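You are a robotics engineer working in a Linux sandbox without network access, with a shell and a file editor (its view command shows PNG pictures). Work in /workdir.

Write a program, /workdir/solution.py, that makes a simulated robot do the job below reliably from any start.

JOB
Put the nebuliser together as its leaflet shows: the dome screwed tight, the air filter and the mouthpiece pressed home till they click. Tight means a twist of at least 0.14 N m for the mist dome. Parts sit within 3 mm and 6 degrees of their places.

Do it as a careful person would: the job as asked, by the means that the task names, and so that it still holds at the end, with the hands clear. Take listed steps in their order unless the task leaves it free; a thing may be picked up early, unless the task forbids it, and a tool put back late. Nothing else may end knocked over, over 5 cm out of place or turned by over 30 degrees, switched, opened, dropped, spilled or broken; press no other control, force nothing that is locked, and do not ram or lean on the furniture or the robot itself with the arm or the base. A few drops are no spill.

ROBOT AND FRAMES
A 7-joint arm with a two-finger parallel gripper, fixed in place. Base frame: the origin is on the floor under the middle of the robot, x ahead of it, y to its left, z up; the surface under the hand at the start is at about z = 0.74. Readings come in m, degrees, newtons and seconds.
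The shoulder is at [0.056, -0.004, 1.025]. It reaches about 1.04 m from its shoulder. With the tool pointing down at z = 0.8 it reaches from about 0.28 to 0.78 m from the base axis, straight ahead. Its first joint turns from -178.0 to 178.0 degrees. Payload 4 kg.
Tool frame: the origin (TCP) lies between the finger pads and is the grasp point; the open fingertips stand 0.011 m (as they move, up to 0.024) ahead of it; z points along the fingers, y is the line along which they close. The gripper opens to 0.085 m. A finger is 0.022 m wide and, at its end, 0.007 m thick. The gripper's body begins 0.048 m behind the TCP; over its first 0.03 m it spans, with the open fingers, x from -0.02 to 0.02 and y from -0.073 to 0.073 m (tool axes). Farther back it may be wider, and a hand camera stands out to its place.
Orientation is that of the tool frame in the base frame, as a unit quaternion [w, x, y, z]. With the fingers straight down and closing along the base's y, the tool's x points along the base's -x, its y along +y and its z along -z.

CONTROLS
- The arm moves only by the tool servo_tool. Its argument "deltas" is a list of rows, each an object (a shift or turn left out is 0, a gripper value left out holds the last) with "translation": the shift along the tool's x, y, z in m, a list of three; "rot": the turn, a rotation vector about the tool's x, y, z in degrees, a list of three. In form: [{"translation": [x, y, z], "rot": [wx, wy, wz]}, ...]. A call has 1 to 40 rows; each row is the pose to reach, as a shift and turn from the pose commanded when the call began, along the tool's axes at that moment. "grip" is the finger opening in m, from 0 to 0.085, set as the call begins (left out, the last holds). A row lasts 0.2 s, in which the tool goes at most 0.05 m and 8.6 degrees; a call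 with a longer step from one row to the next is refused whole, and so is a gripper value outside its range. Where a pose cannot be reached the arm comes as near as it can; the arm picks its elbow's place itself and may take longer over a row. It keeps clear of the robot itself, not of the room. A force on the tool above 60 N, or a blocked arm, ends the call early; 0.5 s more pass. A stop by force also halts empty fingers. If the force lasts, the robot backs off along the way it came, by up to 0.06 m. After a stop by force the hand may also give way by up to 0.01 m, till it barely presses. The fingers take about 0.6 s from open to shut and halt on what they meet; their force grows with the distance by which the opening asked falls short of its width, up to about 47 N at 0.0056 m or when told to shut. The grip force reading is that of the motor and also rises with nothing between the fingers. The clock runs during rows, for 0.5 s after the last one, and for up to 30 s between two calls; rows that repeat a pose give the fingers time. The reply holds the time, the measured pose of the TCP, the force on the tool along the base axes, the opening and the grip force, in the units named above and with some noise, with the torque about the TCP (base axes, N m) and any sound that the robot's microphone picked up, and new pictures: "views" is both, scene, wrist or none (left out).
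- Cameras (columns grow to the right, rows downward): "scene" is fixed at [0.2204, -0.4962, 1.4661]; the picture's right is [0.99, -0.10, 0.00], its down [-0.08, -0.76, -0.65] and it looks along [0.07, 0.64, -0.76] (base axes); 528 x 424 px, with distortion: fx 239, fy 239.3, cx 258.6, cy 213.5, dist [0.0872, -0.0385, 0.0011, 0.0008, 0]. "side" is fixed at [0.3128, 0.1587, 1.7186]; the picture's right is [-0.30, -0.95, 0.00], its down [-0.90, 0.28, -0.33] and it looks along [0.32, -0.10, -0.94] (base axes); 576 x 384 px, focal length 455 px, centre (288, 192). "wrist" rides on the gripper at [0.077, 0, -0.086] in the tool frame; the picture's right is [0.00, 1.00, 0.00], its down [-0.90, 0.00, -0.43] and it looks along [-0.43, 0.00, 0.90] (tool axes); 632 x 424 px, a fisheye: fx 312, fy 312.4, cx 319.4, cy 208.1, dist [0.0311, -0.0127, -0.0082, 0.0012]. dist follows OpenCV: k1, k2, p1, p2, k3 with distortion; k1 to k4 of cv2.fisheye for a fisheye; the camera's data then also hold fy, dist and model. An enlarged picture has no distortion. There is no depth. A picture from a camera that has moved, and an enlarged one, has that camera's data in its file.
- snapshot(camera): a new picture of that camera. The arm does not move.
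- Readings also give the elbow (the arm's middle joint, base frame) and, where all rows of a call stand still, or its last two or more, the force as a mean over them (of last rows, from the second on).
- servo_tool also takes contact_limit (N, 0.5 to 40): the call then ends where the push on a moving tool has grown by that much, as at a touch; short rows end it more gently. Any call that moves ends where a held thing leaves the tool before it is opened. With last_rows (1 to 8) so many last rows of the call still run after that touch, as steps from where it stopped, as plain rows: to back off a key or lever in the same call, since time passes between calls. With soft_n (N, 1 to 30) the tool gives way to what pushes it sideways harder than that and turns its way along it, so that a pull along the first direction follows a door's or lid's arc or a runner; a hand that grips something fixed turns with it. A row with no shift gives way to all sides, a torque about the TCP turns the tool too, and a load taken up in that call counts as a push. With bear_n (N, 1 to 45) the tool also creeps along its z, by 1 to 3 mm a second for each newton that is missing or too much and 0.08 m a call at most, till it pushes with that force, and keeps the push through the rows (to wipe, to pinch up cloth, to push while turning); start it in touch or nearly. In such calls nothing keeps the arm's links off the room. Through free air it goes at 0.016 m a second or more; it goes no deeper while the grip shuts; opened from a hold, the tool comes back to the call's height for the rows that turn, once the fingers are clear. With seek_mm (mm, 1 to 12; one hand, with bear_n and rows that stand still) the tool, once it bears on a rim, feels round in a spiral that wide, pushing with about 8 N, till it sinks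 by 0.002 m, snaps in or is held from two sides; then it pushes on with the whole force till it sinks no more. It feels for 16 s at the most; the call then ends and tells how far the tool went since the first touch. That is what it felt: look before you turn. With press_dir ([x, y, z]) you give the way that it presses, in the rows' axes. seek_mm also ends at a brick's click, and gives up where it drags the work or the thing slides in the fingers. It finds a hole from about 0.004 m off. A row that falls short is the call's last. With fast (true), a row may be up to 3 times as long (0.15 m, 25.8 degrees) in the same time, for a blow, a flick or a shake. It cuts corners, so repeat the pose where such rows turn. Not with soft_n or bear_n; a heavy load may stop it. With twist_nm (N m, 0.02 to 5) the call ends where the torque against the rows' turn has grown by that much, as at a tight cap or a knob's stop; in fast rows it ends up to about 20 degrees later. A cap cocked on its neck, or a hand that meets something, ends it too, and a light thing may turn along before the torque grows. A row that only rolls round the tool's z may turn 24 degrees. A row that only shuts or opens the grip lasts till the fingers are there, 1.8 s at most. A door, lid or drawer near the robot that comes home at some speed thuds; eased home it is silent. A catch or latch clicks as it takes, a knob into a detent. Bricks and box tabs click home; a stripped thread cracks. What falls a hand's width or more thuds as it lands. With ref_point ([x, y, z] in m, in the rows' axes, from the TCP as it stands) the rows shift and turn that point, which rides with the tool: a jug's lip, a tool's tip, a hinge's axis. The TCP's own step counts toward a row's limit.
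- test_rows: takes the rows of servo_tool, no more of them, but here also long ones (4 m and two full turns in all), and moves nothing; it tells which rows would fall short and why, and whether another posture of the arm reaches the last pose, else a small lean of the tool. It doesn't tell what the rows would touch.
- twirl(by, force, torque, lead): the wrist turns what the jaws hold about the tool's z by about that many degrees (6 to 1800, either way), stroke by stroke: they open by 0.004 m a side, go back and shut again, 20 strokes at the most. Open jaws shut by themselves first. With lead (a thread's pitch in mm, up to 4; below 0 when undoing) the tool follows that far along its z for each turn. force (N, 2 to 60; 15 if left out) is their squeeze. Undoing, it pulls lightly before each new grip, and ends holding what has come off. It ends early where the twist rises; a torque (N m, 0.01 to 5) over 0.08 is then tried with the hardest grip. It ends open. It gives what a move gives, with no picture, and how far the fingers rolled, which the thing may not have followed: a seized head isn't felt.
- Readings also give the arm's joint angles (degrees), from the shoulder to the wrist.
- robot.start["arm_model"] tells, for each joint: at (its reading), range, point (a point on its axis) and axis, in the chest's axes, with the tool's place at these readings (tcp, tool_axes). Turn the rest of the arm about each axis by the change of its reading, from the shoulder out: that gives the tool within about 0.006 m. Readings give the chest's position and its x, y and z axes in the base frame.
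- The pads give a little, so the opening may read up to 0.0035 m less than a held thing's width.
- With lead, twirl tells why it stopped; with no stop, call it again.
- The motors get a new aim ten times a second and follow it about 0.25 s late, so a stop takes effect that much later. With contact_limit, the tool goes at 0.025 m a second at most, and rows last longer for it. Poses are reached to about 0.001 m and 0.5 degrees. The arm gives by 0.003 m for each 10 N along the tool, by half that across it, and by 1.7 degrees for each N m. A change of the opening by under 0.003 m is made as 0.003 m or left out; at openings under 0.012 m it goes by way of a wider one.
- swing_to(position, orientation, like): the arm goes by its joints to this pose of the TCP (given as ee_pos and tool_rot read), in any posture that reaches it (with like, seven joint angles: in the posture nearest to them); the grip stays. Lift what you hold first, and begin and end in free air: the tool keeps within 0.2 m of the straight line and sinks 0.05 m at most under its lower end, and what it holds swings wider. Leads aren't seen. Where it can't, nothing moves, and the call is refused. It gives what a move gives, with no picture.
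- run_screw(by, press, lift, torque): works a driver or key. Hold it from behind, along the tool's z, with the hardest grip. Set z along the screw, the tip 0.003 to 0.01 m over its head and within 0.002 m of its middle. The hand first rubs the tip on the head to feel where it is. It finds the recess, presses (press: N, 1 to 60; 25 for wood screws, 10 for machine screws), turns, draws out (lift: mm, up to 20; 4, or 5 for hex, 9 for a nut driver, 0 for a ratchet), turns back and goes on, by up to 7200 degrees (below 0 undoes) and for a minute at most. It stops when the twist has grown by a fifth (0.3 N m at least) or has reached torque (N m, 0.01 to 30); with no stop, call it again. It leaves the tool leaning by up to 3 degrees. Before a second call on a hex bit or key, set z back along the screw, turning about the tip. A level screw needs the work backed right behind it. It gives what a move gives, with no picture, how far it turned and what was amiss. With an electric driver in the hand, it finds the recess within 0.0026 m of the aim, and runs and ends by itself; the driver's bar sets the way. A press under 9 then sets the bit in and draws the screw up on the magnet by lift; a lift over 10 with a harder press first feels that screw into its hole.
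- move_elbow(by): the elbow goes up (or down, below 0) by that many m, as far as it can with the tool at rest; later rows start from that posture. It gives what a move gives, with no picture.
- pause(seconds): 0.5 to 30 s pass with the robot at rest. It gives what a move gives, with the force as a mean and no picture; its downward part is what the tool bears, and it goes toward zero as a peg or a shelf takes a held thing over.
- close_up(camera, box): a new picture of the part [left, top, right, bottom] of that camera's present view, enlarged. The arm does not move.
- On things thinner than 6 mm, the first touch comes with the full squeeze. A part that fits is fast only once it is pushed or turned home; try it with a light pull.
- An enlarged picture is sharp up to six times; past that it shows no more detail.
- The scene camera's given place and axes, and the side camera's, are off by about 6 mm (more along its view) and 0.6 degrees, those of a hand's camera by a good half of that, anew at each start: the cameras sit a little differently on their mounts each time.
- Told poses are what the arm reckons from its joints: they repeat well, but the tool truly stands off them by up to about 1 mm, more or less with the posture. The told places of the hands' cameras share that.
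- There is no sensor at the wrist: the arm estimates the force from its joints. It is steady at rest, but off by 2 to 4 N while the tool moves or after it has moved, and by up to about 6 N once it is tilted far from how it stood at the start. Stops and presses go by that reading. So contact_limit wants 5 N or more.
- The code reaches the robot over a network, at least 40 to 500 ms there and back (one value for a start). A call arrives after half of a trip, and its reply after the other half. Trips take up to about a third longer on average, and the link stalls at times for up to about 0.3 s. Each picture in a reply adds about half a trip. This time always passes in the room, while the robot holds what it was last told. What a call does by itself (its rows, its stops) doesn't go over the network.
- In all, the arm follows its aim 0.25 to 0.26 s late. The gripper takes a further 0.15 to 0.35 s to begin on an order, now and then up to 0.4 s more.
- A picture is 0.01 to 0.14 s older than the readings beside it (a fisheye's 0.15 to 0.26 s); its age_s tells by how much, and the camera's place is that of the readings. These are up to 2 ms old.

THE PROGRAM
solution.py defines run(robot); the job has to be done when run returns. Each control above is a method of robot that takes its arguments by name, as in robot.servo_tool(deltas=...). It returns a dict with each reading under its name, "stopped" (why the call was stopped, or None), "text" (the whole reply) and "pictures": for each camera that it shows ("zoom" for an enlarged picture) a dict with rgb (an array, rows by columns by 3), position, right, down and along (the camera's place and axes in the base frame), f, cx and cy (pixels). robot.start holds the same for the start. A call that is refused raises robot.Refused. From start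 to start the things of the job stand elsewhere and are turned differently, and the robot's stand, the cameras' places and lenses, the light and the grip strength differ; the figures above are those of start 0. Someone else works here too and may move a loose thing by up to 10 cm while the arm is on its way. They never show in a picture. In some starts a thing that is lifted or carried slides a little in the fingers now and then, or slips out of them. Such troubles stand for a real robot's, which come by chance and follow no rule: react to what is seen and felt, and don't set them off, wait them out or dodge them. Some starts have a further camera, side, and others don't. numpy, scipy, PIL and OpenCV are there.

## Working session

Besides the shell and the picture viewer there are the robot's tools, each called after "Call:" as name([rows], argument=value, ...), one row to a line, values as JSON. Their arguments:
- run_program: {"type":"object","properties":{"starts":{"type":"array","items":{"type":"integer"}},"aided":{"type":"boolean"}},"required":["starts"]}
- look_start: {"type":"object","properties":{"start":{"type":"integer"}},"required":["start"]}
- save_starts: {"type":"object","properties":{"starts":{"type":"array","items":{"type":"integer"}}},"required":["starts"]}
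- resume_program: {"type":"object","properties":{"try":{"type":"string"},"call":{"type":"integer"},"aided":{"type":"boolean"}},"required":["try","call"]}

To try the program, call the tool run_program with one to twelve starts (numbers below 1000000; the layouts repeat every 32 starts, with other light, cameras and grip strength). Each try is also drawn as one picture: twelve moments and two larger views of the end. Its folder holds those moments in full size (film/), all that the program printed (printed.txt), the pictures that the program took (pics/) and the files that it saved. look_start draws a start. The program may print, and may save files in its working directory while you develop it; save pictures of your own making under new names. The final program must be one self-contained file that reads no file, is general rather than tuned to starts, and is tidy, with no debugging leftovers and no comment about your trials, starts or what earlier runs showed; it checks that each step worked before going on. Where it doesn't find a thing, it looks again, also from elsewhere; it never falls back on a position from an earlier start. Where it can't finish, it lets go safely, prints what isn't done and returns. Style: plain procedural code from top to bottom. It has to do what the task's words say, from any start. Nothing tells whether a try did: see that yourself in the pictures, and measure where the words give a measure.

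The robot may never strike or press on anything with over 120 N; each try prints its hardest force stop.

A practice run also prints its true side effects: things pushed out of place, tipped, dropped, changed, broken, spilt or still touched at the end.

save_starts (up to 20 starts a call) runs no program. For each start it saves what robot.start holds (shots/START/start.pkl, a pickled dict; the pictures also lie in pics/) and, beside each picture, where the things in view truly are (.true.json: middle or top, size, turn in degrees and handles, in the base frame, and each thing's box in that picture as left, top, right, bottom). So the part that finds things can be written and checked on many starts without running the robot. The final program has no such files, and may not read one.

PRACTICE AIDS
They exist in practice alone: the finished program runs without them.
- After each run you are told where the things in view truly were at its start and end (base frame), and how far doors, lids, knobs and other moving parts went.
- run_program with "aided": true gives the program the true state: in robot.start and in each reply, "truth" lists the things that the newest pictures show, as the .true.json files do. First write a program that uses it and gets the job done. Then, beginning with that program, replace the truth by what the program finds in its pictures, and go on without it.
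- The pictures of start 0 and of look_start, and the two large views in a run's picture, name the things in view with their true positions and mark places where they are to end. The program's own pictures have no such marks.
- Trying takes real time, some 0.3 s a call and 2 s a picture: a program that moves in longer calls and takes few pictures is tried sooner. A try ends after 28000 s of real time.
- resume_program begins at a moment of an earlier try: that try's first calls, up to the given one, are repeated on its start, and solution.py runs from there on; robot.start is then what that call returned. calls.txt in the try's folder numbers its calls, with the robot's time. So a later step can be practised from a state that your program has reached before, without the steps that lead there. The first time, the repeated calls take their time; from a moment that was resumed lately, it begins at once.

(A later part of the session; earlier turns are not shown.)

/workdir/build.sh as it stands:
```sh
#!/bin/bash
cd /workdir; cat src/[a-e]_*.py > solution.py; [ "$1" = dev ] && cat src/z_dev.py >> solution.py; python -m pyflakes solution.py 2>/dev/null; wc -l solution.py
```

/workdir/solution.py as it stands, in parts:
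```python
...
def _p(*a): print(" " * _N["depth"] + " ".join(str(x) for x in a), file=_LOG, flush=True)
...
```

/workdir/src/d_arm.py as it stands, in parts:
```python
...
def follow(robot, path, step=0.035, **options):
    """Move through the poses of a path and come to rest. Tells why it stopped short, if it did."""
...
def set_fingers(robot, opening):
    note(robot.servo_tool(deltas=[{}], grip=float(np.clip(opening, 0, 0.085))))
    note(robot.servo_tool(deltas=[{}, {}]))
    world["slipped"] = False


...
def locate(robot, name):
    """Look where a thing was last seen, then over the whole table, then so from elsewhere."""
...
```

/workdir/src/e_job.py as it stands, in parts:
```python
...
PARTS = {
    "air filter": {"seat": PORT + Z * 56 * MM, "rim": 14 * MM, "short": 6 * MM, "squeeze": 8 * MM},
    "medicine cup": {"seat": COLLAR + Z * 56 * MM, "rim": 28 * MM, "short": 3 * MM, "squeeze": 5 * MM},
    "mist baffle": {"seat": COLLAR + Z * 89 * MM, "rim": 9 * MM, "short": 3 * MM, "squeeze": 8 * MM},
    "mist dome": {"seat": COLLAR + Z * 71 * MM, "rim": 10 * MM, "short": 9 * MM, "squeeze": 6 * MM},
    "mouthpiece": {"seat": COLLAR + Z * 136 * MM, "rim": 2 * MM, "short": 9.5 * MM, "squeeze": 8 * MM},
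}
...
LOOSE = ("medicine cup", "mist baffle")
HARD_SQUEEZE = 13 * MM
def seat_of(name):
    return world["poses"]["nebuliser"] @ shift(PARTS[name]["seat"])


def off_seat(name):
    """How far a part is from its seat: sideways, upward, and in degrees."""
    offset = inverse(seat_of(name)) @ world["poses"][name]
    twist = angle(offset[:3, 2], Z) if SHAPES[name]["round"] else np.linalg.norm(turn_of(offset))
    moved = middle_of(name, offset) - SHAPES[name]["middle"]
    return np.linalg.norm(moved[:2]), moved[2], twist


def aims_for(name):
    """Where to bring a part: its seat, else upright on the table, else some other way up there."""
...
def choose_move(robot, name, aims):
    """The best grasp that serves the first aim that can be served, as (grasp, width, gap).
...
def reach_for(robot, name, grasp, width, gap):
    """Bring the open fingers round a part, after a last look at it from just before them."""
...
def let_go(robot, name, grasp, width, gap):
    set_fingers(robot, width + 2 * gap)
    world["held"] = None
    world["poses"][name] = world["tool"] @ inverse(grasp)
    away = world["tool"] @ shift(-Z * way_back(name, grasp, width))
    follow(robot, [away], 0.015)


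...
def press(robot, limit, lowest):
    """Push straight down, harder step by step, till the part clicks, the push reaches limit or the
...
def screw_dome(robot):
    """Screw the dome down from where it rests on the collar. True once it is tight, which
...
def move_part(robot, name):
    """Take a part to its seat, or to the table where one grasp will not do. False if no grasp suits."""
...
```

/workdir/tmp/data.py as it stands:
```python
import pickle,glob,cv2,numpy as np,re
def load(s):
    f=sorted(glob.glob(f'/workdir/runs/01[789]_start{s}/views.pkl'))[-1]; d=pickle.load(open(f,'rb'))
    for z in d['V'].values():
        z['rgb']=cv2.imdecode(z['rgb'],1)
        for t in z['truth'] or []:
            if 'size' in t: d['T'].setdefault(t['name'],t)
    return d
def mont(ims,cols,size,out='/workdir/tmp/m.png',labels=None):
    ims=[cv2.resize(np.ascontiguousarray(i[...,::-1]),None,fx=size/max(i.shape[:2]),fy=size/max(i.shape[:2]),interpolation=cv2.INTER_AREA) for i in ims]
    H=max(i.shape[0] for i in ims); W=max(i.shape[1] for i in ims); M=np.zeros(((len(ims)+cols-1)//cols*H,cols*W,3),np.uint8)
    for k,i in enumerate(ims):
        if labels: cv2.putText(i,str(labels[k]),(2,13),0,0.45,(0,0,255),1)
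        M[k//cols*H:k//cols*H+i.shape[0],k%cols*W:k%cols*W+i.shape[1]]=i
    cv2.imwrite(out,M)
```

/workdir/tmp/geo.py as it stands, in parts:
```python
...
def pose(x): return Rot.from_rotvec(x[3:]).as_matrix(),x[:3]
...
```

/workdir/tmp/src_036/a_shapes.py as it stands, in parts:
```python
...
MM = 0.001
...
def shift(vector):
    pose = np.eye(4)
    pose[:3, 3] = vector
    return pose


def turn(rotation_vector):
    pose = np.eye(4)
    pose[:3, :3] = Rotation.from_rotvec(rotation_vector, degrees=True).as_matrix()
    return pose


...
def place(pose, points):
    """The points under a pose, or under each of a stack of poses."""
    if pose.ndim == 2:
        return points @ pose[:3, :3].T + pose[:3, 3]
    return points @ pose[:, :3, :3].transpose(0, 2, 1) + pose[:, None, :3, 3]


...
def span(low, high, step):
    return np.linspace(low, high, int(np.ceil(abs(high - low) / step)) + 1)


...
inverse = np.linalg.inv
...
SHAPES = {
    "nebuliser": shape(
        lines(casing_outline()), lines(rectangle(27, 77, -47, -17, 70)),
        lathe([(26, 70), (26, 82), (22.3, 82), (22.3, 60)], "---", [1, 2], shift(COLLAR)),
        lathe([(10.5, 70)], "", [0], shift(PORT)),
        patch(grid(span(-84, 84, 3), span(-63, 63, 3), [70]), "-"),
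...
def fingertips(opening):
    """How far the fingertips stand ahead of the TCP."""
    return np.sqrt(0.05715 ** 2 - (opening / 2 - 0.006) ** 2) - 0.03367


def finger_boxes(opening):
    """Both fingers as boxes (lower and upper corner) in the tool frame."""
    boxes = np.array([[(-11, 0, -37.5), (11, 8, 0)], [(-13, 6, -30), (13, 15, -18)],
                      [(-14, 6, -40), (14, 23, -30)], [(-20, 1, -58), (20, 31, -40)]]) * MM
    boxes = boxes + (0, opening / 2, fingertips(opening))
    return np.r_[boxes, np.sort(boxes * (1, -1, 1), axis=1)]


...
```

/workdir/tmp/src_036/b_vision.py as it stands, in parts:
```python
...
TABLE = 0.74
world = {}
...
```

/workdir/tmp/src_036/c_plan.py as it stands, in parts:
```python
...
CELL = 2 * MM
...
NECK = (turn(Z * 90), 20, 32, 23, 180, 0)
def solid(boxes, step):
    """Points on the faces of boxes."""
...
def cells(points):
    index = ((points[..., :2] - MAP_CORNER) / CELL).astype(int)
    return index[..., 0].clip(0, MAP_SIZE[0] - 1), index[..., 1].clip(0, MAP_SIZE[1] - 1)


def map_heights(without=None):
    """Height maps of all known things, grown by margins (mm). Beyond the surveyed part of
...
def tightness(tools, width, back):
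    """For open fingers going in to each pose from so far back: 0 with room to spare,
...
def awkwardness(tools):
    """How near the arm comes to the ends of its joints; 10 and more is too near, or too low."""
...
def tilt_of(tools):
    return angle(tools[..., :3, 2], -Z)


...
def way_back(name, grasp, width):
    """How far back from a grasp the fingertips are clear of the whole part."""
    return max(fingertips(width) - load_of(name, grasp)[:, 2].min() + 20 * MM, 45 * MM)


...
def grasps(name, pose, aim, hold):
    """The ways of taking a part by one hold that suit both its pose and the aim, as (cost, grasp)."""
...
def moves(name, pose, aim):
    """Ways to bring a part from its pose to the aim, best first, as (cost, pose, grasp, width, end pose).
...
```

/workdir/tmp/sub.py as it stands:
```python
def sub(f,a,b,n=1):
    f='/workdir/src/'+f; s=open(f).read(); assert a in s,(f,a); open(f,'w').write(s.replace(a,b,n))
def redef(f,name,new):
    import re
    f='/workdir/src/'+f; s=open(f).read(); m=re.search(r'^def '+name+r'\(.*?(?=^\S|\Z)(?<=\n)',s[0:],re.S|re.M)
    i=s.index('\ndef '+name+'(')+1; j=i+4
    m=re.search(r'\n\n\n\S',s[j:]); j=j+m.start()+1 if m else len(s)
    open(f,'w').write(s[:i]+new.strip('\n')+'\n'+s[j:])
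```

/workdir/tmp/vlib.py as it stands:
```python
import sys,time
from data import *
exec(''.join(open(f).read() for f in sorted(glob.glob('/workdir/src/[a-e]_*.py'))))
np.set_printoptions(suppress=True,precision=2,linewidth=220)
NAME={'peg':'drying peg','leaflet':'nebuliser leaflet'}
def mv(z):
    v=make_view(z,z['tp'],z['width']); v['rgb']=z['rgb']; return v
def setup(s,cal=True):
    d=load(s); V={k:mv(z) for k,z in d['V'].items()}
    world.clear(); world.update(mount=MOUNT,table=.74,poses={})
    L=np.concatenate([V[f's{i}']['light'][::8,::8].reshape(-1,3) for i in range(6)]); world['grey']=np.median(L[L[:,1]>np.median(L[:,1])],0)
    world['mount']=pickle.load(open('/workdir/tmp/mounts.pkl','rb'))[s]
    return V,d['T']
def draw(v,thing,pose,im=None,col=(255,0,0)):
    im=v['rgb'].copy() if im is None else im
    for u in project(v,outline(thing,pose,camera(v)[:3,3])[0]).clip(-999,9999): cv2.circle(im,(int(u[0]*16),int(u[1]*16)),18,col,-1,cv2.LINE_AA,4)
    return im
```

```bash
cd /workdir/tmp; python - <<'E'
from sub import *
redef('e_job.py','press_mouthpiece','''
def press_mouthpiece(robot):
    """Take the mouthpiece where it sits loose on the dome, turn it true and press it home. Its neck is
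    the better hold: it cannot roll there, and the fingertips bear on the shoulder of the socket."""
    name, seat = "mouthpiece", seat_of("mouthpiece")
    home = next(aims_for(name))
    move = choose_move(robot, name, [dict(home, holds=[NECK]), home])
    if move and reach_for(robot, name, *move):
        grasp, width, _ = move
        set_fingers(robot, width - HARD_SQUEEZE)
        if off_seat(name)[1] > 3 * MM:
            follow(robot, [shift((world["poses"][name] - seat)[:3, 3]) @ seat @ grasp])
        world["fast"] = False
        press(robot, 48, (seat @ grasp)[2, 3] - 8 * MM)
        let_go(robot, name, *move)
''')
redef('e_job.py','fit_part','''
def fit_part(robot, name):
    """Work on a part till it is seen in its seat and, unless it lies loose there, is known to be fast."""
    world.update({"fast": False, "misses": [], "dead ends": []})
    presses = blocked = 0
    for _ in range(30):
        if blocked > 4 or not locate(robot, name):
            return False
        aside, above, twist = off_seat(name)
        if aside < 3 * MM and abs(above) < 3 * MM and twist < 6 and (world["fast"] or name in LOOSE):
            return True
        entered = aside < 5 * MM and abs(above) < 14 * MM
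        if name == "mouthpiece" and entered and twist < 20 and presses < 2:
            presses += 1
            press_mouthpiece(robot)
        elif name == "mist dome" and entered and twist < 6 and above < 10 * MM:
            world["fast"] = screw_dome(robot)
        else:
            presses = 0
            blocked += not move_part(robot, name)
    return False
''')
E
cat > t32.py <<'E'
from vlib import *
cv2.setNumThreads(1)
rng=np.random.default_rng(int(sys.argv[1])); bad=0; n=0
for s in range(int(sys.argv[1]),32,2):
    line=f'{s:2d}'
    for k in range(6):
        world.clear(); world['poses']=pickle.load(open(f'poses{s}.pkl','rb'))
        if k:
            a=rng.uniform(0,7); N=shift((.1*np.cos(a),.1*np.sin(a),0))@world['poses']['nebuliser']@turn(Z*rng.uniform(-25,25))
            L=place(inverse(world['poses']['leaflet']),place(N,SHAPES['nebuliser']['hull']))
            if L[:,1].max()>-0.003 and np.abs(L[:,0]).min()<.21: line+=' -'; continue
            world['poses']['nebuliser']=N
        for name in PARTS: world['poses'][name]=seat_of(name)
        name='mouthpiece'; pose=seat_of(name)@shift(Z*6.6*MM)@turn(Z*rng.uniform(-11,11)); world['poses'][name]=pose
        map_heights(name); home=next(aims_for(name))
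        A=moves(name,pose,dict(home,holds=[NECK])); B=moves(name,pose,home)
        f=lambda M: f'{M[0][0]:.1f}/{tilt_of(pose@M[0][2]):.0f}/{(place(inverse(M[0][2]),np.zeros(3))[2]-fingertips(M[0][3]))*1000:.0f}' if M else 'NONE'
        line+=f' | {f(A)} {f(B)}'
    print(line,flush=True)
E
export OMP_NUM_THREADS=1; (python t32.py 0 > o0.txt 2>&1 &  python t32.py 1 > o1.txt 2>&1; wait); cat o0.txt o1.txt | sort -n
```

```text
 0 | 1.4/15/22 4.8/20/11 | 1.3/5/23 4.1/10/5 - | 1.4/10/22 3.9/10/5 - -
 1 | 1.2/5/23 3.6/5/5 | 2.0/10/22 NONE | 1.2/0/23 3.6/0/5 | 1.2/0/23 3.6/0/5 | 1.5/10/22 4.0/10/5 | 1.7/10/22 4.1/15/6
 2 | 1.2/0/23 3.6/0/5 | 1.2/0/23 3.6/5/5 | 1.3/5/23 3.6/5/5 | 1.2/5/23 3.6/5/5 | 1.2/0/23 4.7/15/11 | 1.2/0/23 3.6/0/5
 3 | 1.2/0/23 4.6/15/8 | 1.2/0/23 4.1/10/8 | 1.3/10/22 3.7/5/5 | 1.7/10/22 4.0/5/5 | 1.2/0/23 3.6/5/5 | 1.4/10/22 3.9/5/5
 4 | 1.2/0/23 3.6/0/5 | 1.2/0/23 3.6/0/5 | 1.2/0/23 4.3/20/8 | 1.3/5/23 3.7/5/5 | 1.2/5/23 3.7/0/5 | 1.2/0/23 3.6/0/5
 5 | 1.4/5/23 3.7/5/5 - - | 1.4/10/22 4.0/5/5 | 1.4/5/23 4.9/20/11 | 1.4/5/23 3.7/5/5
 6 | 1.3/10/22 3.7/5/5 | 1.3/10/22 NONE - | 1.3/10/22 NONE | 1.2/5/23 3.6/5/5 -
 7 | 1.2/0/23 3.6/0/5 | 1.2/5/23 3.6/5/5 | 1.2/0/23 3.6/0/5 | 1.2/5/23 3.6/5/5 | 1.3/10/22 4.4/20/8 | 1.3/5/23 3.7/0/5
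 8 | 1.5/5/23 4.0/5/5 | 1.3/5/23 3.9/0/5 | 1.5/10/22 3.8/5/5 | 1.5/5/23 4.4/5/5 | 2.3/5/23 4.5/5/5 | 1.3/5/23 3.7/5/5
 9 | 1.2/0/23 3.6/0/5 | 1.2/5/23 3.6/5/5 | 1.2/0/23 3.6/0/5 | 1.3/10/22 3.7/5/5 | 1.3/10/22 3.8/5/5 | 1.3/10/22 4.7/15/11
10 | 1.3/5/23 3.7/5/5 | 1.3/5/23 3.6/5/5 | 1.6/15/22 4.0/5/5 | 1.6/10/22 3.9/5/5 | 1.5/5/23 4.0/5/5 | 1.4/5/23 4.7/15/9
11 | 1.3/5/23 3.7/0/5 - | 1.3/0/23 3.7/5/5 - - | 1.2/5/23 3.6/5/5
12 | 1.4/15/22 4.0/10/5 - - - | 3.1/20/23 5.5/20/8 | 1.3/10/22 4.4/20/8
13 | 1.2/0/23 4.2/15/6 | 1.3/5/23 4.0/15/6 | 1.3/5/23 3.6/5/5 | 1.3/10/22 3.7/5/5 | 1.3/10/22 3.7/5/5 | 1.2/5/23 5.7/10/8
14 | 1.2/0/23 3.6/0/5 | 1.2/0/23 3.6/0/5 | 1.4/10/22 4.0/5/5 | 1.4/10/22 4.0/15/6 | 1.3/10/22 3.7/5/5 | 1.4/10/22 3.9/10/5
15 | 1.4/10/22 4.2/10/5 - | 1.6/10/22 4.1/15/6 - - | 1.2/0/23 3.6/0/5
16 | 1.3/5/23 3.6/5/5 | 1.3/5/23 3.7/0/5 | 1.2/5/23 3.6/5/5 | 1.3/10/22 3.8/10/5 | 1.3/0/23 4.4/15/8 | 1.2/0/23 3.6/0/5
17 | 1.3/5/23 3.8/5/5 - | 1.4/10/22 3.7/5/5 | 1.5/5/23 3.8/5/5 | 1.4/10/22 3.8/5/5 -
18 | 1.4/5/23 3.8/0/5 | 1.4/5/23 3.7/5/5 | 1.5/10/22 3.9/5/5 | 1.7/10/22 5.8/20/11 | 3.1/10/22 5.3/20/9 | 1.9/10/22 4.3/15/6
19 | 1.5/5/23 4.1/0/5 | 2.5/10/22 4.8/0/5 | 1.7/0/23 4.0/0/5 | 1.3/5/23 3.6/5/5 | 1.5/10/22 4.0/5/5 | 2.5/10/22 4.8/20/8
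20 | 1.5/15/22 4.3/20/8 | 1.4/15/22 3.9/10/5 - - | 1.3/5/23 3.6/5/5 -
21 | 1.3/0/23 4.4/20/8 | 1.4/5/23 4.1/15/6 - | 1.5/5/23 3.8/5/5 - -
22 | 1.2/0/23 3.6/0/5 | 1.2/0/23 3.6/0/5 | 1.2/5/23 3.6/0/5 | 1.2/0/23 3.6/0/5 | 1.4/15/22 3.9/10/5 | 1.5/15/22 4.1/15/6
23 | 1.5/5/23 4.1/0/5 | 1.4/5/23 3.7/5/5 - - | 1.4/5/23 3.8/0/5 | 1.4/5/23 3.7/5/5
24 | 1.3/10/22 4.3/0/5 | 1.8/10/22 NONE | 1.7/10/22 4.1/15/6 | 1.2/0/23 3.6/0/5 | 1.2/0/23 5.5/10/11 -
25 | 1.2/0/23 3.6/5/5 | 1.2/5/23 3.6/5/5 | 1.3/5/23 3.6/5/5 | 1.3/5/23 3.6/5/5 | 1.2/0/23 3.6/0/5 | 1.3/10/22 3.6/5/5
26 | 1.3/0/23 3.6/0/5 | 1.6/5/23 4.0/5/5 | 1.3/5/23 3.6/0/5 | 1.3/0/23 3.6/0/5 | 1.2/5/23 3.6/0/5 | 1.2/0/23 3.6/0/5
27 | 1.2/0/23 4.9/15/9 | 1.3/10/22 3.7/5/5 | 1.3/5/23 3.6/5/5 | 1.2/5/23 3.6/0/5 | 1.2/0/23 3.6/0/5 | 1.2/0/23 3.6/0/5
28 | 1.4/10/22 4.0/5/5 | 2.1/10/22 4.3/20/6 - - - -
29 | 1.3/5/23 3.7/5/5 - | 1.2/0/23 3.8/5/5 | 1.2/5/23 3.6/5/5 | 1.3/10/22 NONE -
30 | 1.2/0/23 3.6/0/5 | 1.2/0/23 3.6/0/5 | 1.2/0/23 4.1/15/6 | 1.4/10/22 3.7/5/5 | 1.2/0/23 3.6/0/5 | 1.3/5/23 3.6/0/5
31 | 1.3/5/23 3.6/5/5 | 1.3/5/23 3.6/5/5 | 1.4/5/23 3.7/5/5 | 1.4/5/23 3.7/5/5 | 1.2/0/23 3.6/0/5 | 1.2/0/23 3.6/0/5
```

```bash
cd /workdir/tmp; python - <<'E'
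from sub import *
sub('e_job.py','''    home = next(aims_for(name))
    move = choose_move(robot, name, [dict(home, holds=[NECK]), home])
''','''    move = choose_move(robot, name, [dict(next(aims_for(name)), holds=[NECK])])
''')
sub('e_job.py','''Its neck is
    the better hold: it cannot roll there, and the fingertips bear on the shoulder of the socket.''','''Held by its
    neck it cannot roll, and the fingertips bear on the shoulder of its socket.''')
sub('e_job.py','"rim": 2 * MM','"rim": 2.8 * MM')
E
export OMP_NUM_THREADS=1; (python t32.py 0 > o0.txt 2>&1 &  python t32.py 1 > o1.txt 2>&1; wait); cat o0.txt o1.txt | sort -n | head -32 | cut -c1-150; cat o0.txt o1.txt | grep -c NONE
```

```text
 0 | 1.4/15/22 4.8/20/11 | 1.3/5/23 4.7/20/9 - | 1.4/10/22 4.1/15/6 - -
 1 | 1.2/5/23 3.7/0/5 | 2.0/10/22 4.8/20/11 | 1.2/0/23 3.6/0/5 | 1.2/0/23 3.6/0/5 | 1.5/10/22 4.0/10/7 | 1.7/10/22 4.2/15/6
 2 | 1.2/0/23 3.6/0/5 | 1.2/0/23 3.6/0/5 | 1.3/5/23 3.7/0/5 | 1.2/5/23 3.6/0/5 | 1.2/0/23 4.7/15/11 | 1.2/0/23 3.6/0/5
 3 | 1.2/0/23 4.6/15/8 | 1.2/0/23 4.1/10/8 | 1.3/10/22 3.9/0/5 | 1.7/10/22 4.1/0/5 | 1.2/0/23 3.6/0/5 | 1.4/10/22 4.0/10/7
 4 | 1.2/0/23 3.6/0/5 | 1.2/0/23 3.6/0/5 | 1.2/0/23 4.3/20/8 | 1.3/5/23 4.1/10/7 | 1.2/5/23 3.6/0/5 | 1.2/0/23 3.6/0/5
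 5 | 1.4/5/23 3.8/0/5 - - | 1.4/10/22 4.2/0/5 | 1.4/5/23 4.1/5/7 | 1.4/5/23 3.8/0/5
 6 | 1.3/10/22 3.9/10/7 | 1.3/10/22 NONE - | 1.3/10/22 4.8/20/11 | 1.2/5/23 3.6/0/5 -
 7 | 1.2/0/23 3.6/0/5 | 1.2/5/23 3.6/0/5 | 1.2/0/23 3.6/0/5 | 1.2/5/23 3.6/0/5 | 1.3/10/22 4.4/20/8 | 1.3/5/23 3.7/0/5
 8 | 1.5/5/23 4.1/0/5 | 1.3/5/23 3.9/0/5 | 1.5/10/22 3.9/0/5 | 1.5/5/23 4.8/15/8 | 2.3/5/23 4.6/0/5 | 1.3/5/23 3.7/0/5
 9 | 1.2/0/23 3.6/0/5 | 1.2/5/23 3.6/0/5 | 1.2/0/23 3.6/0/5 | 1.3/10/22 3.9/0/5 | 1.3/10/22 4.0/10/7 | 1.3/10/22 4.7/20/9
10 | 1.3/5/23 3.7/0/5 | 1.3/5/23 3.7/0/5 | 1.6/15/22 4.1/0/5 | 1.6/10/22 4.0/0/5 | 1.5/5/23 4.3/0/5 | 1.4/5/23 4.7/15/9
11 | 1.3/5/23 3.7/0/5 - | 1.3/0/23 4.1/10/7 - - | 1.2/5/23 3.6/0/5
12 | 1.4/15/22 4.1/10/7 - - - | 3.1/20/23 5.6/20/11 | 1.3/10/22 4.4/20/8
13 | 1.2/0/23 4.4/15/8 | 1.3/5/23 4.2/15/8 | 1.3/5/23 3.7/0/5 | 1.3/10/22 3.8/0/5 | 1.3/10/22 3.8/0/5 | 1.2/5/23 5.7/10/8
14 | 1.2/0/23 3.6/0/5 | 1.2/0/23 3.6/0/5 | 1.4/10/22 4.0/10/7 | 1.4/10/22 4.0/10/7 | 1.3/10/22 7.2/5/11 | 1.4/10/22 4.0/10/7
15 | 1.4/10/22 4.5/10/7 - | 1.6/10/22 4.2/15/6 - - | 1.2/0/23 3.6/0/5
16 | 1.3/5/23 3.7/0/5 | 1.3/5/23 3.7/0/5 | 1.2/5/23 3.6/0/5 | 1.3/10/22 3.9/0/5 | 1.3/0/23 4.4/15/8 | 1.2/0/23 3.6/0/5
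17 | 1.3/5/23 3.9/0/5 - | 1.4/10/22 3.8/0/5 | 1.5/5/23 3.9/0/5 | 1.4/10/22 3.9/0/5 -
18 | 1.4/5/23 3.8/0/5 | 1.4/5/23 3.7/0/5 | 1.5/10/22 3.9/0/5 | 1.7/10/22 5.0/20/9 | 3.1/10/22 5.3/20/9 | 1.9/10/22 4.4/15/6
19 | 1.5/5/23 4.1/0/5 | 2.5/10/22 4.8/0/5 | 1.7/0/23 4.0/0/5 | 1.3/5/23 3.6/0/5 | 1.5/10/22 4.2/0/5 | 2.5/10/22 5.1/20/9
20 | 1.5/15/22 4.3/20/8 | 1.4/15/22 4.3/20/8 - - | 1.3/5/23 3.8/0/5 -
21 | 1.3/0/23 4.4/20/8 | 1.4/5/23 4.3/10/7 - | 1.5/5/23 3.9/0/5 - -
22 | 1.2/0/23 3.6/0/5 | 1.2/0/23 3.6/0/5 | 1.2/5/23 3.6/0/5 | 1.2/0/23 3.6/0/5 | 1.4/15/22 4.1/10/7 | 1.5/15/22 4.2/15/6
23 | 1.5/5/23 4.1/0/5 | 1.4/5/23 3.8/0/5 - - | 1.4/5/23 3.8/0/5 | 1.4/5/23 3.7/0/5
24 | 1.3/10/22 4.3/0/5 | 1.8/10/22 NONE | 1.7/10/22 4.2/15/6 | 1.2/0/23 3.6/0/5 | 1.2/0/23 4.8/20/11 -
25 | 1.2/0/23 3.6/0/5 | 1.2/5/23 3.6/0/5 | 1.3/5/23 3.9/5/7 | 1.3/5/23 3.8/0/5 | 1.2/0/23 3.6/0/5 | 1.3/10/22 3.9/0/5
26 | 1.3/0/23 3.6/0/5 | 1.6/5/23 4.0/0/5 | 1.3/5/23 3.6/0/5 | 1.3/0/23 3.6/0/5 | 1.2/5/23 3.6/0/5 | 1.2/0/23 3.6/0/5
27 | 1.2/0/23 4.9/15/9 | 1.3/10/22 3.9/0/5 | 1.3/5/23 3.6/0/5 | 1.2/5/23 3.6/0/5 | 1.2/0/23 3.6/0/5 | 1.2/0/23 3.6/0/5
28 | 1.4/10/22 4.0/10/7 | 2.1/10/22 4.4/20/8 - - - -
29 | 1.3/5/23 3.9/0/5 - | 1.2/0/23 3.8/0/5 | 1.2/5/23 3.6/0/5 | 1.3/10/22 4.8/20/11 -
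30 | 1.2/0/23 3.6/0/5 | 1.2/0/23 3.6/0/5 | 1.2/0/23 4.2/5/7 | 1.4/10/22 3.8/0/5 | 1.2/0/23 3.6/0/5 | 1.3/5/23 3.6/0/5
31 | 1.3/5/23 3.7/0/5 | 1.3/5/23 3.7/0/5 | 1.4/5/23 3.7/0/5 | 1.4/5/23 3.7/0/5 | 1.2/0/23 3.6/0/5 | 1.2/0/23 3.6/0/5
2
```

```bash
cd /workdir/tmp; cat > t33.py <<'E'
from vlib import *
cv2.setNumThreads(1)
rng=np.random.default_rng(0)
for s in range(0,32,2):
    for k in range(6):
        world.clear(); world['poses']=pickle.load(open(f'poses{s}.pkl','rb'))
        if k:
            a=rng.uniform(0,7); N=shift((.1*np.cos(a),.1*np.sin(a),0))@world['poses']['nebuliser']@turn(Z*rng.uniform(-25,25))
            L=place(inverse(world['poses']['leaflet']),place(N,SHAPES['nebuliser']['hull']))
            if L[:,1].max()>-0.003 and np.abs(L[:,0]).min()<.21: continue
            world['poses']['nebuliser']=N
        for name in PARTS: world['poses'][name]=seat_of(name)
        name='mouthpiece'; pose=seat_of(name)@shift(Z*6.6*MM)@turn(Z*rng.uniform(-11,11)); world['poses'][name]=pose
        if (s,k) not in ((6,1),(24,1)): continue
        map_heights(name); home=next(aims_for(name)); hold=home['holds'][0]; w=hold[3]*MM
        O=grasps(name,pose,home,hold); G=np.array([g for _,g in O]); back=max(way_back(name,g,w) for g in G)
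        l0=tightness(pose@G,w,back); l1=tightness(home['poses'][0]@G,w,back); aw=awkwardness(home['poses'][0]@G)
        print(s,k,len(O),np.bincount(l0),np.bincount(l1),(aw<10).sum(),np.flatnonzero((l0<2)&(l1<2)&(aw<10))[:10])
        print(world['heights'][2][cells(place(seat_of(name),np.outer(span(8,22,1),X)*MM))]*1000-876)
        print(world['heights'][2][cells(place(seat_of(name),np.outer(span(8,22,1),-X)*MM))]*1000-876)
E
python t33.py
```

```text
6 1 99 [ 0 60 39] [ 0  7 92] 53 []
[16.48 16.48 16.48 -0.52 -0.52 -0.52 -0.52 -0.52 -0.52 -3.41 -3.41 -5.34 -5.34 -7.27 -7.27]
[16.48 16.48 16.48 16.48 13.69 13.69 -0.52 -0.52 -0.52 -0.52 -5.34 -5.34 -5.34 -5.34 -7.27]
24 1 25 [ 0  3 22] [ 0  0 25] 25 []
[16.87 16.87 16.87 16.12 16.12 -0.13 -0.13 -0.13 -0.13 -3.02 -3.02 -4.95 -4.95 -6.88 -6.88]
[16.87 16.87 16.87 16.87 14.08 14.08 -0.13 -0.13 -0.13 -0.13 -3.02 -3.02 -4.95 -4.95 -6.88]
```

```bash
cd /workdir/tmp; python - <<'E'
from sub import *
redef('c_plan.py','fingers','''
def fingers(width, gap):
    """Points on the fingers as they close by gap a side onto a width, all but the last cell of the map."""
    boxes = finger_boxes(width + 2 * CELL)
    boxes[:4, 1, 1] += gap - CELL
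    boxes[4:, 0, 1] -= gap - CELL
    return np.r_[solid(boxes[[0, 4]], 5.5 * MM), solid(np.delete(boxes, [0, 4], 0), 9 * MM)]
''')
E
cat > t34.py <<'E'
# every part's seat must be servable from a standing pose, for random nebuliser poses
from vlib import *
cv2.setNumThreads(1)
rng=np.random.default_rng(int(sys.argv[1])+10); bad=0; n=0
for s in range(int(sys.argv[1]),32,2):
    line=f'{s:2d}'
    for k in range(5):
        P=pickle.load(open(f'poses{s}.pkl','rb')); world.clear(); world['poses']={k:v for k,v in P.items() if k not in PARTS}
        a=rng.uniform(0,7); r=rng.uniform(.04,.1); N=shift((r*np.cos(a),r*np.sin(a),0))@P['nebuliser']@turn(Z*rng.uniform(-25,25))
        L=place(inverse(P['leaflet']),place(N,SHAPES['nebuliser']['hull']))
        if L[:,1].max()>-0.003 and np.abs(L[:,0]).min()<.21: continue
        world['poses']['nebuliser']=N; world['poses'].pop('peg',None); line+=' |'
        for name in PARTS:
            spot=np.array([.5,.33 if N[1,3]<0.1 else -.3]); pose=seat_of(name).copy(); pose[:3,3]=(*spot,TABLE)
            map_heights(name); M=moves(name,pose,next(aims_for(name))); n+=1
            line+=f' {M[0][0]:.1f}' if M else ' NONE'
            if name=='mouthpiece' and M: line+=f'({(place(inverse(M[0][2]),np.zeros(3))[2]-fingertips(M[0][3]))*1000:.0f})'
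            world['poses'][name]=seat_of(name)
    print(line,flush=True)
E
export OMP_NUM_THREADS=1; (timeout 560 python t34.py 0 > o0.txt 2>&1 & timeout 560 python t34.py 1 > o1.txt 2>&1; wait); cat o0.txt o1.txt | sort -n | cut -c1-170; cat o0.txt o1.txt | grep -c NONE
```

```text
 0 | 1.4 1.6 1.1 0.2 2.6(7) | 1.2 1.6 1.2 0.2 2.7(7) | 1.1 1.3 1.0 0.1 2.3(5)
 1 | 1.3 1.3 1.0 0.1 2.3(5) | 1.5 1.3 0.9 0.1 2.2(5) | 1.4 1.3 0.9 0.1 2.2(5) | 1.2 1.2 0.8 0.1 2.1(5) | 1.2 1.2 0.9 0.1 2.2(5)
 2 | 1.1 1.2 0.8 0.1 2.1(5) | 1.1 1.2 0.8 0.1 2.1(5) | 1.1 1.2 0.8 0.1 2.1(5) | 1.1 1.2 0.8 0.1 2.1(5) | 1.1 1.2 0.8 0.1 2.1(5)
 3 | 1.7 1.3 0.9 0.1 2.2(5) | 1.7 1.2 0.9 0.1 2.2(5) | 1.2 1.2 0.8 0.1 2.1(5) | 1.1 1.2 0.8 0.1 2.1(5) | 1.8 1.4 1.0 0.1 2.4(5)
 4 | 1.1 1.2 0.8 0.1 2.1(5) | 1.1 1.2 0.8 0.1 2.1(5) | 1.1 1.2 0.8 0.1 2.1(5) | 1.1 1.2 0.8 0.1 2.1(5) | 1.1 1.2 0.8 0.1 2.1(5)
 5 | 1.2 1.2 0.8 0.1 2.1(5) | 1.1 1.2 0.8 0.1 2.3(5) | 1.1 1.2 0.8 0.1 2.1(5) | 1.2 1.2 0.8 0.1 2.2(5)
 6 | 1.1 1.2 0.8 0.1 2.1(5) | 1.2 1.3 1.0 0.1 2.3(5) | 1.5 1.6 1.1 0.2 2.6(7)
 7 | 1.1 1.2 0.8 0.1 2.1(5) | 1.1 1.2 0.8 0.1 2.1(5) | 1.1 1.2 0.8 0.1 2.1(5) | 1.1 1.2 0.8 0.1 2.1(5) | 1.1 1.2 0.8 0.1 2.1(5)
 8 | 1.1 1.2 0.8 0.1 2.1(5) | 1.1 1.6 1.1 0.1 2.8(5) | 1.1 1.3 1.0 0.1 2.4(5) | 1.1 1.2 0.8 0.1 2.2(5) | 1.1 1.2 0.8 0.1 2.2(5)
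 9 | 1.2 1.3 0.9 0.1 2.3(5) | 1.2 1.2 0.8 0.1 2.1(5) | 1.2 1.3 0.9 0.1 2.2(5) | 1.3 1.3 0.9 0.1 2.2(5) | 1.1 1.2 0.8 0.1 2.1(5)
10 | 1.1 1.2 0.8 0.1 2.1(5) | 1.1 1.2 0.8 0.1 2.1(5) | 1.1 1.2 0.8 0.1 2.1(5) | 1.1 1.2 0.8 0.1 2.1(5) | 1.1 1.2 0.8 0.1 2.1(5)
11 | 1.1 1.2 0.8 0.1 2.2(5) | 1.1 1.2 0.8 0.1 2.1(5) | 1.2 1.2 0.8 0.1 2.1(5)
12 | 1.5 1.8 1.3 0.4 2.9(7) | 1.2 1.6 1.1 0.1 2.6(7) | 1.6 1.8 1.4 0.5 3.0(8) | 1.2 1.3 0.9 0.1 2.2(5)
13 | 1.1 1.2 0.8 0.1 2.1(5) | 1.1 1.2 0.8 0.1 2.1(5) | 1.1 1.2 0.8 0.1 2.1(5) | 1.1 1.2 0.8 0.1 2.1(5) | 1.2 1.2 0.8 0.1 2.1(5)
14 | 1.2 1.3 0.9 0.1 2.2(5) | 1.1 1.2 0.8 0.1 2.1(5) | 1.2 1.5 1.1 0.1 2.6(5) | 1.1 1.2 0.8 0.1 2.1(5) | 1.2 1.3 0.9 0.1 2.2(5)
15 | 2.0 2.0 1.6 0.6 3.1(6) | 1.8 1.8 1.3 0.4 2.8(7) | 1.3 1.3 0.9 0.1 2.1(5) | 1.4 1.4 1.0 0.1 2.3(5) | 2.1 2.1 1.7 0.7 3.1(8)
16 | 1.3 1.2 0.8 0.1 2.2(5) | 1.2 1.2 0.8 0.1 2.1(5) | 1.2 1.2 0.8 0.1 2.1(5) | 1.1 1.2 0.8 0.1 2.1(5)
17 | 1.2 1.2 0.8 0.1 2.4(5) | 1.1 1.2 0.8 0.1 2.4(5) | 1.1 1.2 0.8 0.1 2.4(5) | 1.1 1.2 0.8 0.1 2.3(5) | 1.2 1.2 0.8 0.1 2.2(5)
18 | 1.9 1.4 1.0 0.1 2.4(5) | 2.1 1.4 1.0 0.1 2.5(5) | 1.2 1.2 0.8 0.1 2.2(5) | 1.1 1.2 0.8 0.1 2.1(5) | 1.7 1.3 0.9 0.1 2.2(5)
19 | 1.1 1.5 1.1 0.1 2.5(5) | 1.1 1.4 1.1 0.1 2.4(5) | 1.1 1.2 0.8 0.1 2.3(5) | 1.1 1.3 0.9 0.1 2.4(5) | 1.1 1.2 0.8 0.1 2.1(5)
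20 | 1.6 1.6 1.1 0.2 2.6(7) | 1.8 1.8 1.4 0.4 2.9(7) | 2.0 2.0 1.6 0.6 3.1(8) | 1.6 2.2 1.8 0.8 3.2(8)
21 | 1.3 1.2 0.8 0.1 2.4(5) | 1.1 1.2 0.8 0.1 2.4(5) | 1.2 1.2 0.8 0.1 2.3(5) | 1.3 1.2 0.8 0.1 2.4(5) | 1.1 1.2 0.8 0.1 2.4(5)
22 | 1.1 1.2 0.8 0.1 2.1(5) | 1.1 1.2 0.8 0.1 2.2(5) | 1.1 1.2 0.8 0.1 2.2(5) | 1.1 1.3 0.9 0.1 2.3(5) | 1.1 1.2 0.8 0.1 2.1(5)
23 | 1.1 1.2 0.8 0.1 2.4(5) | 1.1 1.3 0.9 0.1 2.3(5) | 1.1 1.3 0.9 0.1 2.4(5) | 1.1 1.3 0.9 0.1 2.6(5) | 1.1 1.2 0.8 0.1 2.3(5)
24 | 1.1 1.2 0.8 0.1 2.1(5) | 1.2 1.2 0.8 0.1 2.1(5) | 1.2 1.3 0.9 0.1 2.2(5) | 1.1 1.2 0.8 0.1 2.1(5) | 1.1 1.2 0.8 0.1 2.1(5)
25 | 1.1 1.2 0.8 0.1 2.1(5) | 1.1 1.2 0.8 0.1 2.1(5) | 1.1 1.2 0.8 0.1 2.1(5) | 1.1 1.2 0.8 0.1 2.1(5) | 1.1 1.2 0.8 0.1 2.1(5)
26 | 1.1 1.2 0.8 0.1 2.1(5) | 1.1 1.2 0.8 0.1 2.1(5) | 1.1 1.2 0.8 0.1 2.1(5) | 1.1 1.2 0.8 0.1 2.2(5) | 1.1 1.2 0.8 0.1 2.1(5)
27 | 1.2 1.2 0.8 0.1 2.1(5) | 1.1 1.2 0.8 0.1 2.1(5) | 1.1 1.2 0.8 0.1 2.1(5) | 1.1 1.2 0.8 0.1 2.1(5) | 1.1 1.2 0.8 0.1 2.1(5)
28 | 1.1 1.2 0.8 0.1 2.1(5) | 1.2 1.6 1.1 0.1 2.6(7) | 1.4 1.7 1.2 0.2 2.7(7)
29 | 1.1 1.2 0.8 0.1 2.1(5) | 1.3 1.6 1.1 0.2 2.7(7) | 1.3 1.6 1.1 0.2 2.6(7)
30 | 1.1 1.2 0.8 0.1 2.1(5) | 1.1 1.2 0.8 0.1 2.1(5) | 1.1 1.2 0.8 0.1 2.1(5) | 1.2 1.2 0.8 0.1 2.1(5) | 1.2 1.2 0.8 0.1 2.1(5)
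31 | 1.1 1.2 0.8 0.1 2.4(5) | 1.1 1.2 0.8 0.1 2.4(5) | 1.1 1.2 0.9 0.1 2.4(5) | 1.1 1.2 0.8 0.1 2.3(5) | 1.1 1.2 0.9 0.1 2.3(5)
0
```

```bash
cd /workdir; cat > exp/s6.py <<'E'

_siv6 = seat_in_view
def seat_in_view(view, name, grasp, end):
    end = _siv6(view, name, grasp, end)
    if end is not None and name == "mouthpiece":
        sign = 1 if int(end[0, 3] * 1e4) % 2 else -1
        _p("FORCED TWIST", sign); return end @ turn(Z * 11 * sign)
    return end
E
./build.sh dev; cat exp/s6.py >> solution.py
```

```text
1686 solution.py
```

Call:
run_program(starts=[48,49,51,52,53,55,56,57])

```text
start 48: the program ran to its end; ended at 803 s after 434 calls; force stops 0; side effects: none; picture: runs/038_start48/film.png
truly, at the start (base frame, m): nebuliser middle [0.687, -0.035, 0.781], turned -45.0 degrees; medicine cup middle [0.59, 0.145, 0.76], turned -1.0 degrees; mist baffle middle [0.747, 0.234, 0.754], turned -170.0 degrees; air filter middle [0.736, 0.136, 0.754], turned 22.0 degrees; mist dome middle [0.609, -0.315, 0.769], turned 66.0 degrees; mouthpiece middle [0.67, -0.311, 0.752], turned 134.0 degrees; drying peg middle [0.615, -0.23, 0.752], turned -90.0 degrees
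truly, at the end (base frame, m): nebuliser middle [0.686, -0.035, 0.781], turned -47.0 degrees; medicine cup middle [0.663, -0.002, 0.816], turned -40.0 degrees; mist baffle middle [0.664, -0.002, 0.843], turned 158.0 degrees; air filter middle [0.745, -0.06, 0.81], turned 4.0 degrees; mist dome middle [0.663, -0.002, 0.852], turned 70.0 degrees; mouthpiece middle [0.658, -0.007, 0.907], turned -47.0 degrees; drying peg middle [0.615, -0.23, 0.752], turned -90.0 degrees
The nebuliser is assembled.

start 49: the program ran to its end; ended at 954 s after 452 calls; force stops 0; side effects: none; picture: runs/038_start49/film.png
truly, at the start (base frame, m): nebuliser middle [0.589, -0.137, 0.781], turned 13.0 degrees; medicine cup middle [0.671, 0.128, 0.76], turned 35.0 degrees; mist baffle middle [0.527, 0.046, 0.754], turned -18.0 degrees; air filter middle [0.593, -0.015, 0.754], turned -19.0 degrees; mist dome middle [0.726, -0.315, 0.769], turned -5.0 degrees; mouthpiece middle [0.62, -0.372, 0.752], turned 33.0 degrees
truly, at the end (base frame, m): nebuliser middle [0.588, -0.137, 0.781], turned 12.0 degrees; medicine cup middle [0.549, -0.141, 0.816], turned 47.0 degrees; mist baffle middle [0.549, -0.14, 0.843], turned -6.0 degrees; air filter middle [0.64, -0.099, 0.81], turned -6.0 degrees; mist dome middle [0.548, -0.141, 0.852], turned 125.0 degrees; mouthpiece middle [0.55, -0.147, 0.906], turned 13.0 degrees
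The nebuliser is assembled.

start 51: the program ran to its end; ended at 927 s after 468 calls; force stops 0; side effects: none; picture: runs/038_start51/film.png
truly, at the start (base frame, m): nebuliser middle [0.602, -0.011, 0.781], turned 165.0 degrees; medicine cup middle [0.647, 0.2, 0.76], turned 4.0 degrees; mist baffle middle [0.834, 0.308, 0.754], turned 49.0 degrees; air filter middle [0.544, 0.16, 0.754], turned 131.0 degrees; mist dome middle [0.691, -0.166, 0.769], turned 140.0 degrees; mouthpiece middle [0.717, -0.036, 0.755], turned 160.0 degrees; drying peg middle [0.565, -0.18, 0.752], turned -90.0 degrees
truly, at the end (base frame, m): nebuliser middle [0.602, -0.011, 0.781], turned 165.0 degrees; medicine cup middle [0.639, -0.027, 0.816], turned -11.0 degrees; mist baffle middle [0.639, -0.027, 0.843], turned 62.0 degrees; air filter middle [0.539, -0.021, 0.81], turned 117.0 degrees; mist dome middle [0.639, -0.027, 0.852], turned 150.0 degrees; mouthpiece middle [0.641, -0.02, 0.906], turned 165.0 degrees; drying peg middle [0.565, -0.18, 0.752], turned -90.0 degrees
The nebuliser is assembled.

start 52: the program ran to its end; ended at 935 s after 495 calls; force stops 0; side effects: none; picture: runs/038_start52/film.png
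truly, at the start (base frame, m): nebuliser middle [0.748, 0.111, 0.781], turned 90.0 degrees; medicine cup middle [0.586, 0.234, 0.76], turned 145.0 degrees; mist baffle middle [0.666, 0.321, 0.754], turned -146.0 degrees; air filter middle [0.614, 0.403, 0.754], turned -50.0 degrees; mist dome middle [0.706, -0.149, 0.769], turned 85.0 degrees; mouthpiece middle [0.59, 0.048, 0.752], turned -88.0 degrees; drying peg middle [0.615, -0.18, 0.752], turned -90.0 degrees
truly, at the end (base frame, m): nebuliser middle [0.747, 0.111, 0.781], turned 90.0 degrees; medicine cup middle [0.743, 0.071, 0.816], turned 144.0 degrees; mist baffle middle [0.742, 0.071, 0.843], turned -149.0 degrees; air filter middle [0.722, 0.169, 0.81], turned -67.0 degrees; mist dome middle [0.742, 0.071, 0.852], turned -120.0 degrees; mouthpiece middle [0.749, 0.071, 0.907], turned 89.0 degrees; drying peg middle [0.615, -0.18, 0.752], turned -90.0 degrees
The nebuliser is assembled.

start 53: the program ran to its end; ended at 871 s after 464 calls; force stops 0; side effects: none; picture: runs/038_start53/film.png
truly, at the start (base frame, m): nebuliser middle [0.641, -0.138, 0.781], turned 8.0 degrees; medicine cup middle [0.552, 0.182, 0.76], turned 157.0 degrees; mist baffle middle [0.608, 0.084, 0.754], turned 87.0 degrees; air filter middle [0.611, -0.013, 0.754], turned 49.0 degrees; mist dome middle [0.734, -0.297, 0.769], turned -147.0 degrees; mouthpiece middle [0.508, -0.424, 0.752], turned -177.0 degrees; yellow lead middle [0.592, 0.417, 0.743]; blue lead middle [0.697, 0.324, 0.743]; yellow plug middle [0.698, 0.391, 0.746], turned -90.0 degrees; yellow plug middle [0.698, 0.443, 0.746], turned -90.0 degrees; blue plug middle [0.803, 0.299, 0.746], turned -90.0 degrees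; blue plug middle [0.803, 0.351, 0.746], turned -90.0 degrees
truly, at the end (base frame, m): nebuliser middle [0.642, -0.139, 0.781], turned 5.0 degrees; medicine cup middle [0.6, -0.137, 0.816], turned 164.0 degrees; mist baffle middle [0.599, -0.137, 0.843], turned 95.0 degrees; air filter middle [0.697, -0.108, 0.81], turned 40.0 degrees; mist dome middle [0.601, -0.137, 0.852], turned 130.0 degrees; mouthpiece middle [0.602, -0.144, 0.906], turned 5.0 degrees
The nebuliser is assembled.

start 55: the program ran to its end; ended at 1253 s after 632 calls; force stops 0; side effects: none; picture: runs/038_start55/film.png
truly, at the start (base frame, m): nebuliser middle [0.583, 0.03, 0.781], turned 177.0 degrees; medicine cup middle [0.633, 0.177, 0.76], turned 158.0 degrees; mist baffle middle [0.693, 0.332, 0.754], turned -92.0 degrees; air filter middle [0.512, 0.138, 0.754], turned -117.0 degrees; mist dome middle [0.608, -0.244, 0.769], turned 116.0 degrees; mouthpiece middle [0.656, -0.162, 0.752], turned 162.0 degrees; drying peg middle [0.515, -0.18, 0.752], turned -90.0 degrees
truly, at the end (base frame, m): nebuliser middle [0.583, 0.03, 0.781], turned 176.0 degrees; medicine cup middle [0.624, 0.022, 0.816], turned 154.0 degrees; mist baffle middle [0.624, 0.023, 0.843], turned -110.0 degrees; air filter middle [0.524, 0.008, 0.81], turned 151.0 degrees; mist dome middle [0.623, 0.022, 0.852], turned -162.0 degrees; mouthpiece middle [0.623, 0.029, 0.907], turned 174.0 degrees; drying peg middle [0.515, -0.18, 0.752], turned -90.0 degrees
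The nebuliser is assembled.

start 56: the program ran to its end; ended at 769 s after 428 calls; force stops 0; side effects: none; picture: runs/038_start56/film.png
truly, at the start (base frame, m): nebuliser middle [0.688, -0.071, 0.781], turned -92.0 degrees; medicine cup middle [0.742, 0.147, 0.76], turned 79.0 degrees; mist baffle middle [0.666, 0.193, 0.754], turned 90.0 degrees; air filter middle [0.684, 0.353, 0.754], turned 77.0 degrees; mist dome middle [0.542, -0.275, 0.769], turned -83.0 degrees; mouthpiece middle [0.545, 0.144, 0.752], turned 166.0 degrees; drying peg middle [0.565, -0.18, 0.752], turned -90.0 degrees
truly, at the end (base frame, m): nebuliser middle [0.688, -0.071, 0.781], turned -93.0 degrees; medicine cup middle [0.695, -0.032, 0.816], turned 31.0 degrees; mist baffle middle [0.695, -0.032, 0.843], turned 102.0 degrees; air filter middle [0.711, -0.13, 0.81], turned 29.0 degrees; mist dome middle [0.695, -0.031, 0.852], turned -138.0 degrees; mouthpiece middle [0.688, -0.031, 0.907], turned -93.0 degrees; drying peg middle [0.565, -0.18, 0.752], turned -90.0 degrees
The nebuliser is assembled.

start 57: the program ran to its end; ended at 881 s after 455 calls; force stops 0; side effects: none; picture: runs/038_start57/film.png
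truly, at the start (base frame, m): nebuliser middle [0.573, -0.08, 0.781], turned 89.0 degrees; medicine cup middle [0.771, 0.053, 0.76], turned 83.0 degrees; mist baffle middle [0.566, 0.222, 0.754], turned -168.0 degrees; air filter middle [0.667, 0.126, 0.754], turned -56.0 degrees; mist dome middle [0.765, -0.032, 0.769], turned -15.0 degrees; mouthpiece middle [0.607, 0.108, 0.752], turned 22.0 degrees; drying peg middle [0.565, -0.23, 0.752], turned -90.0 degrees
truly, at the end (base frame, m): nebuliser middle [0.574, -0.079, 0.781], turned 89.0 degrees; medicine cup middle [0.569, -0.119, 0.816], turned 92.0 degrees; mist baffle middle [0.569, -0.119, 0.843], turned 145.0 degrees; air filter middle [0.549, -0.021, 0.81], turned -42.0 degrees; mist dome middle [0.568, -0.119, 0.852], turned -139.0 degrees; mouthpiece middle [0.575, -0.119, 0.907], turned 90.0 degrees; drying peg middle [0.565, -0.23, 0.752], turned -90.0 degrees
The nebuliser is assembled.
```

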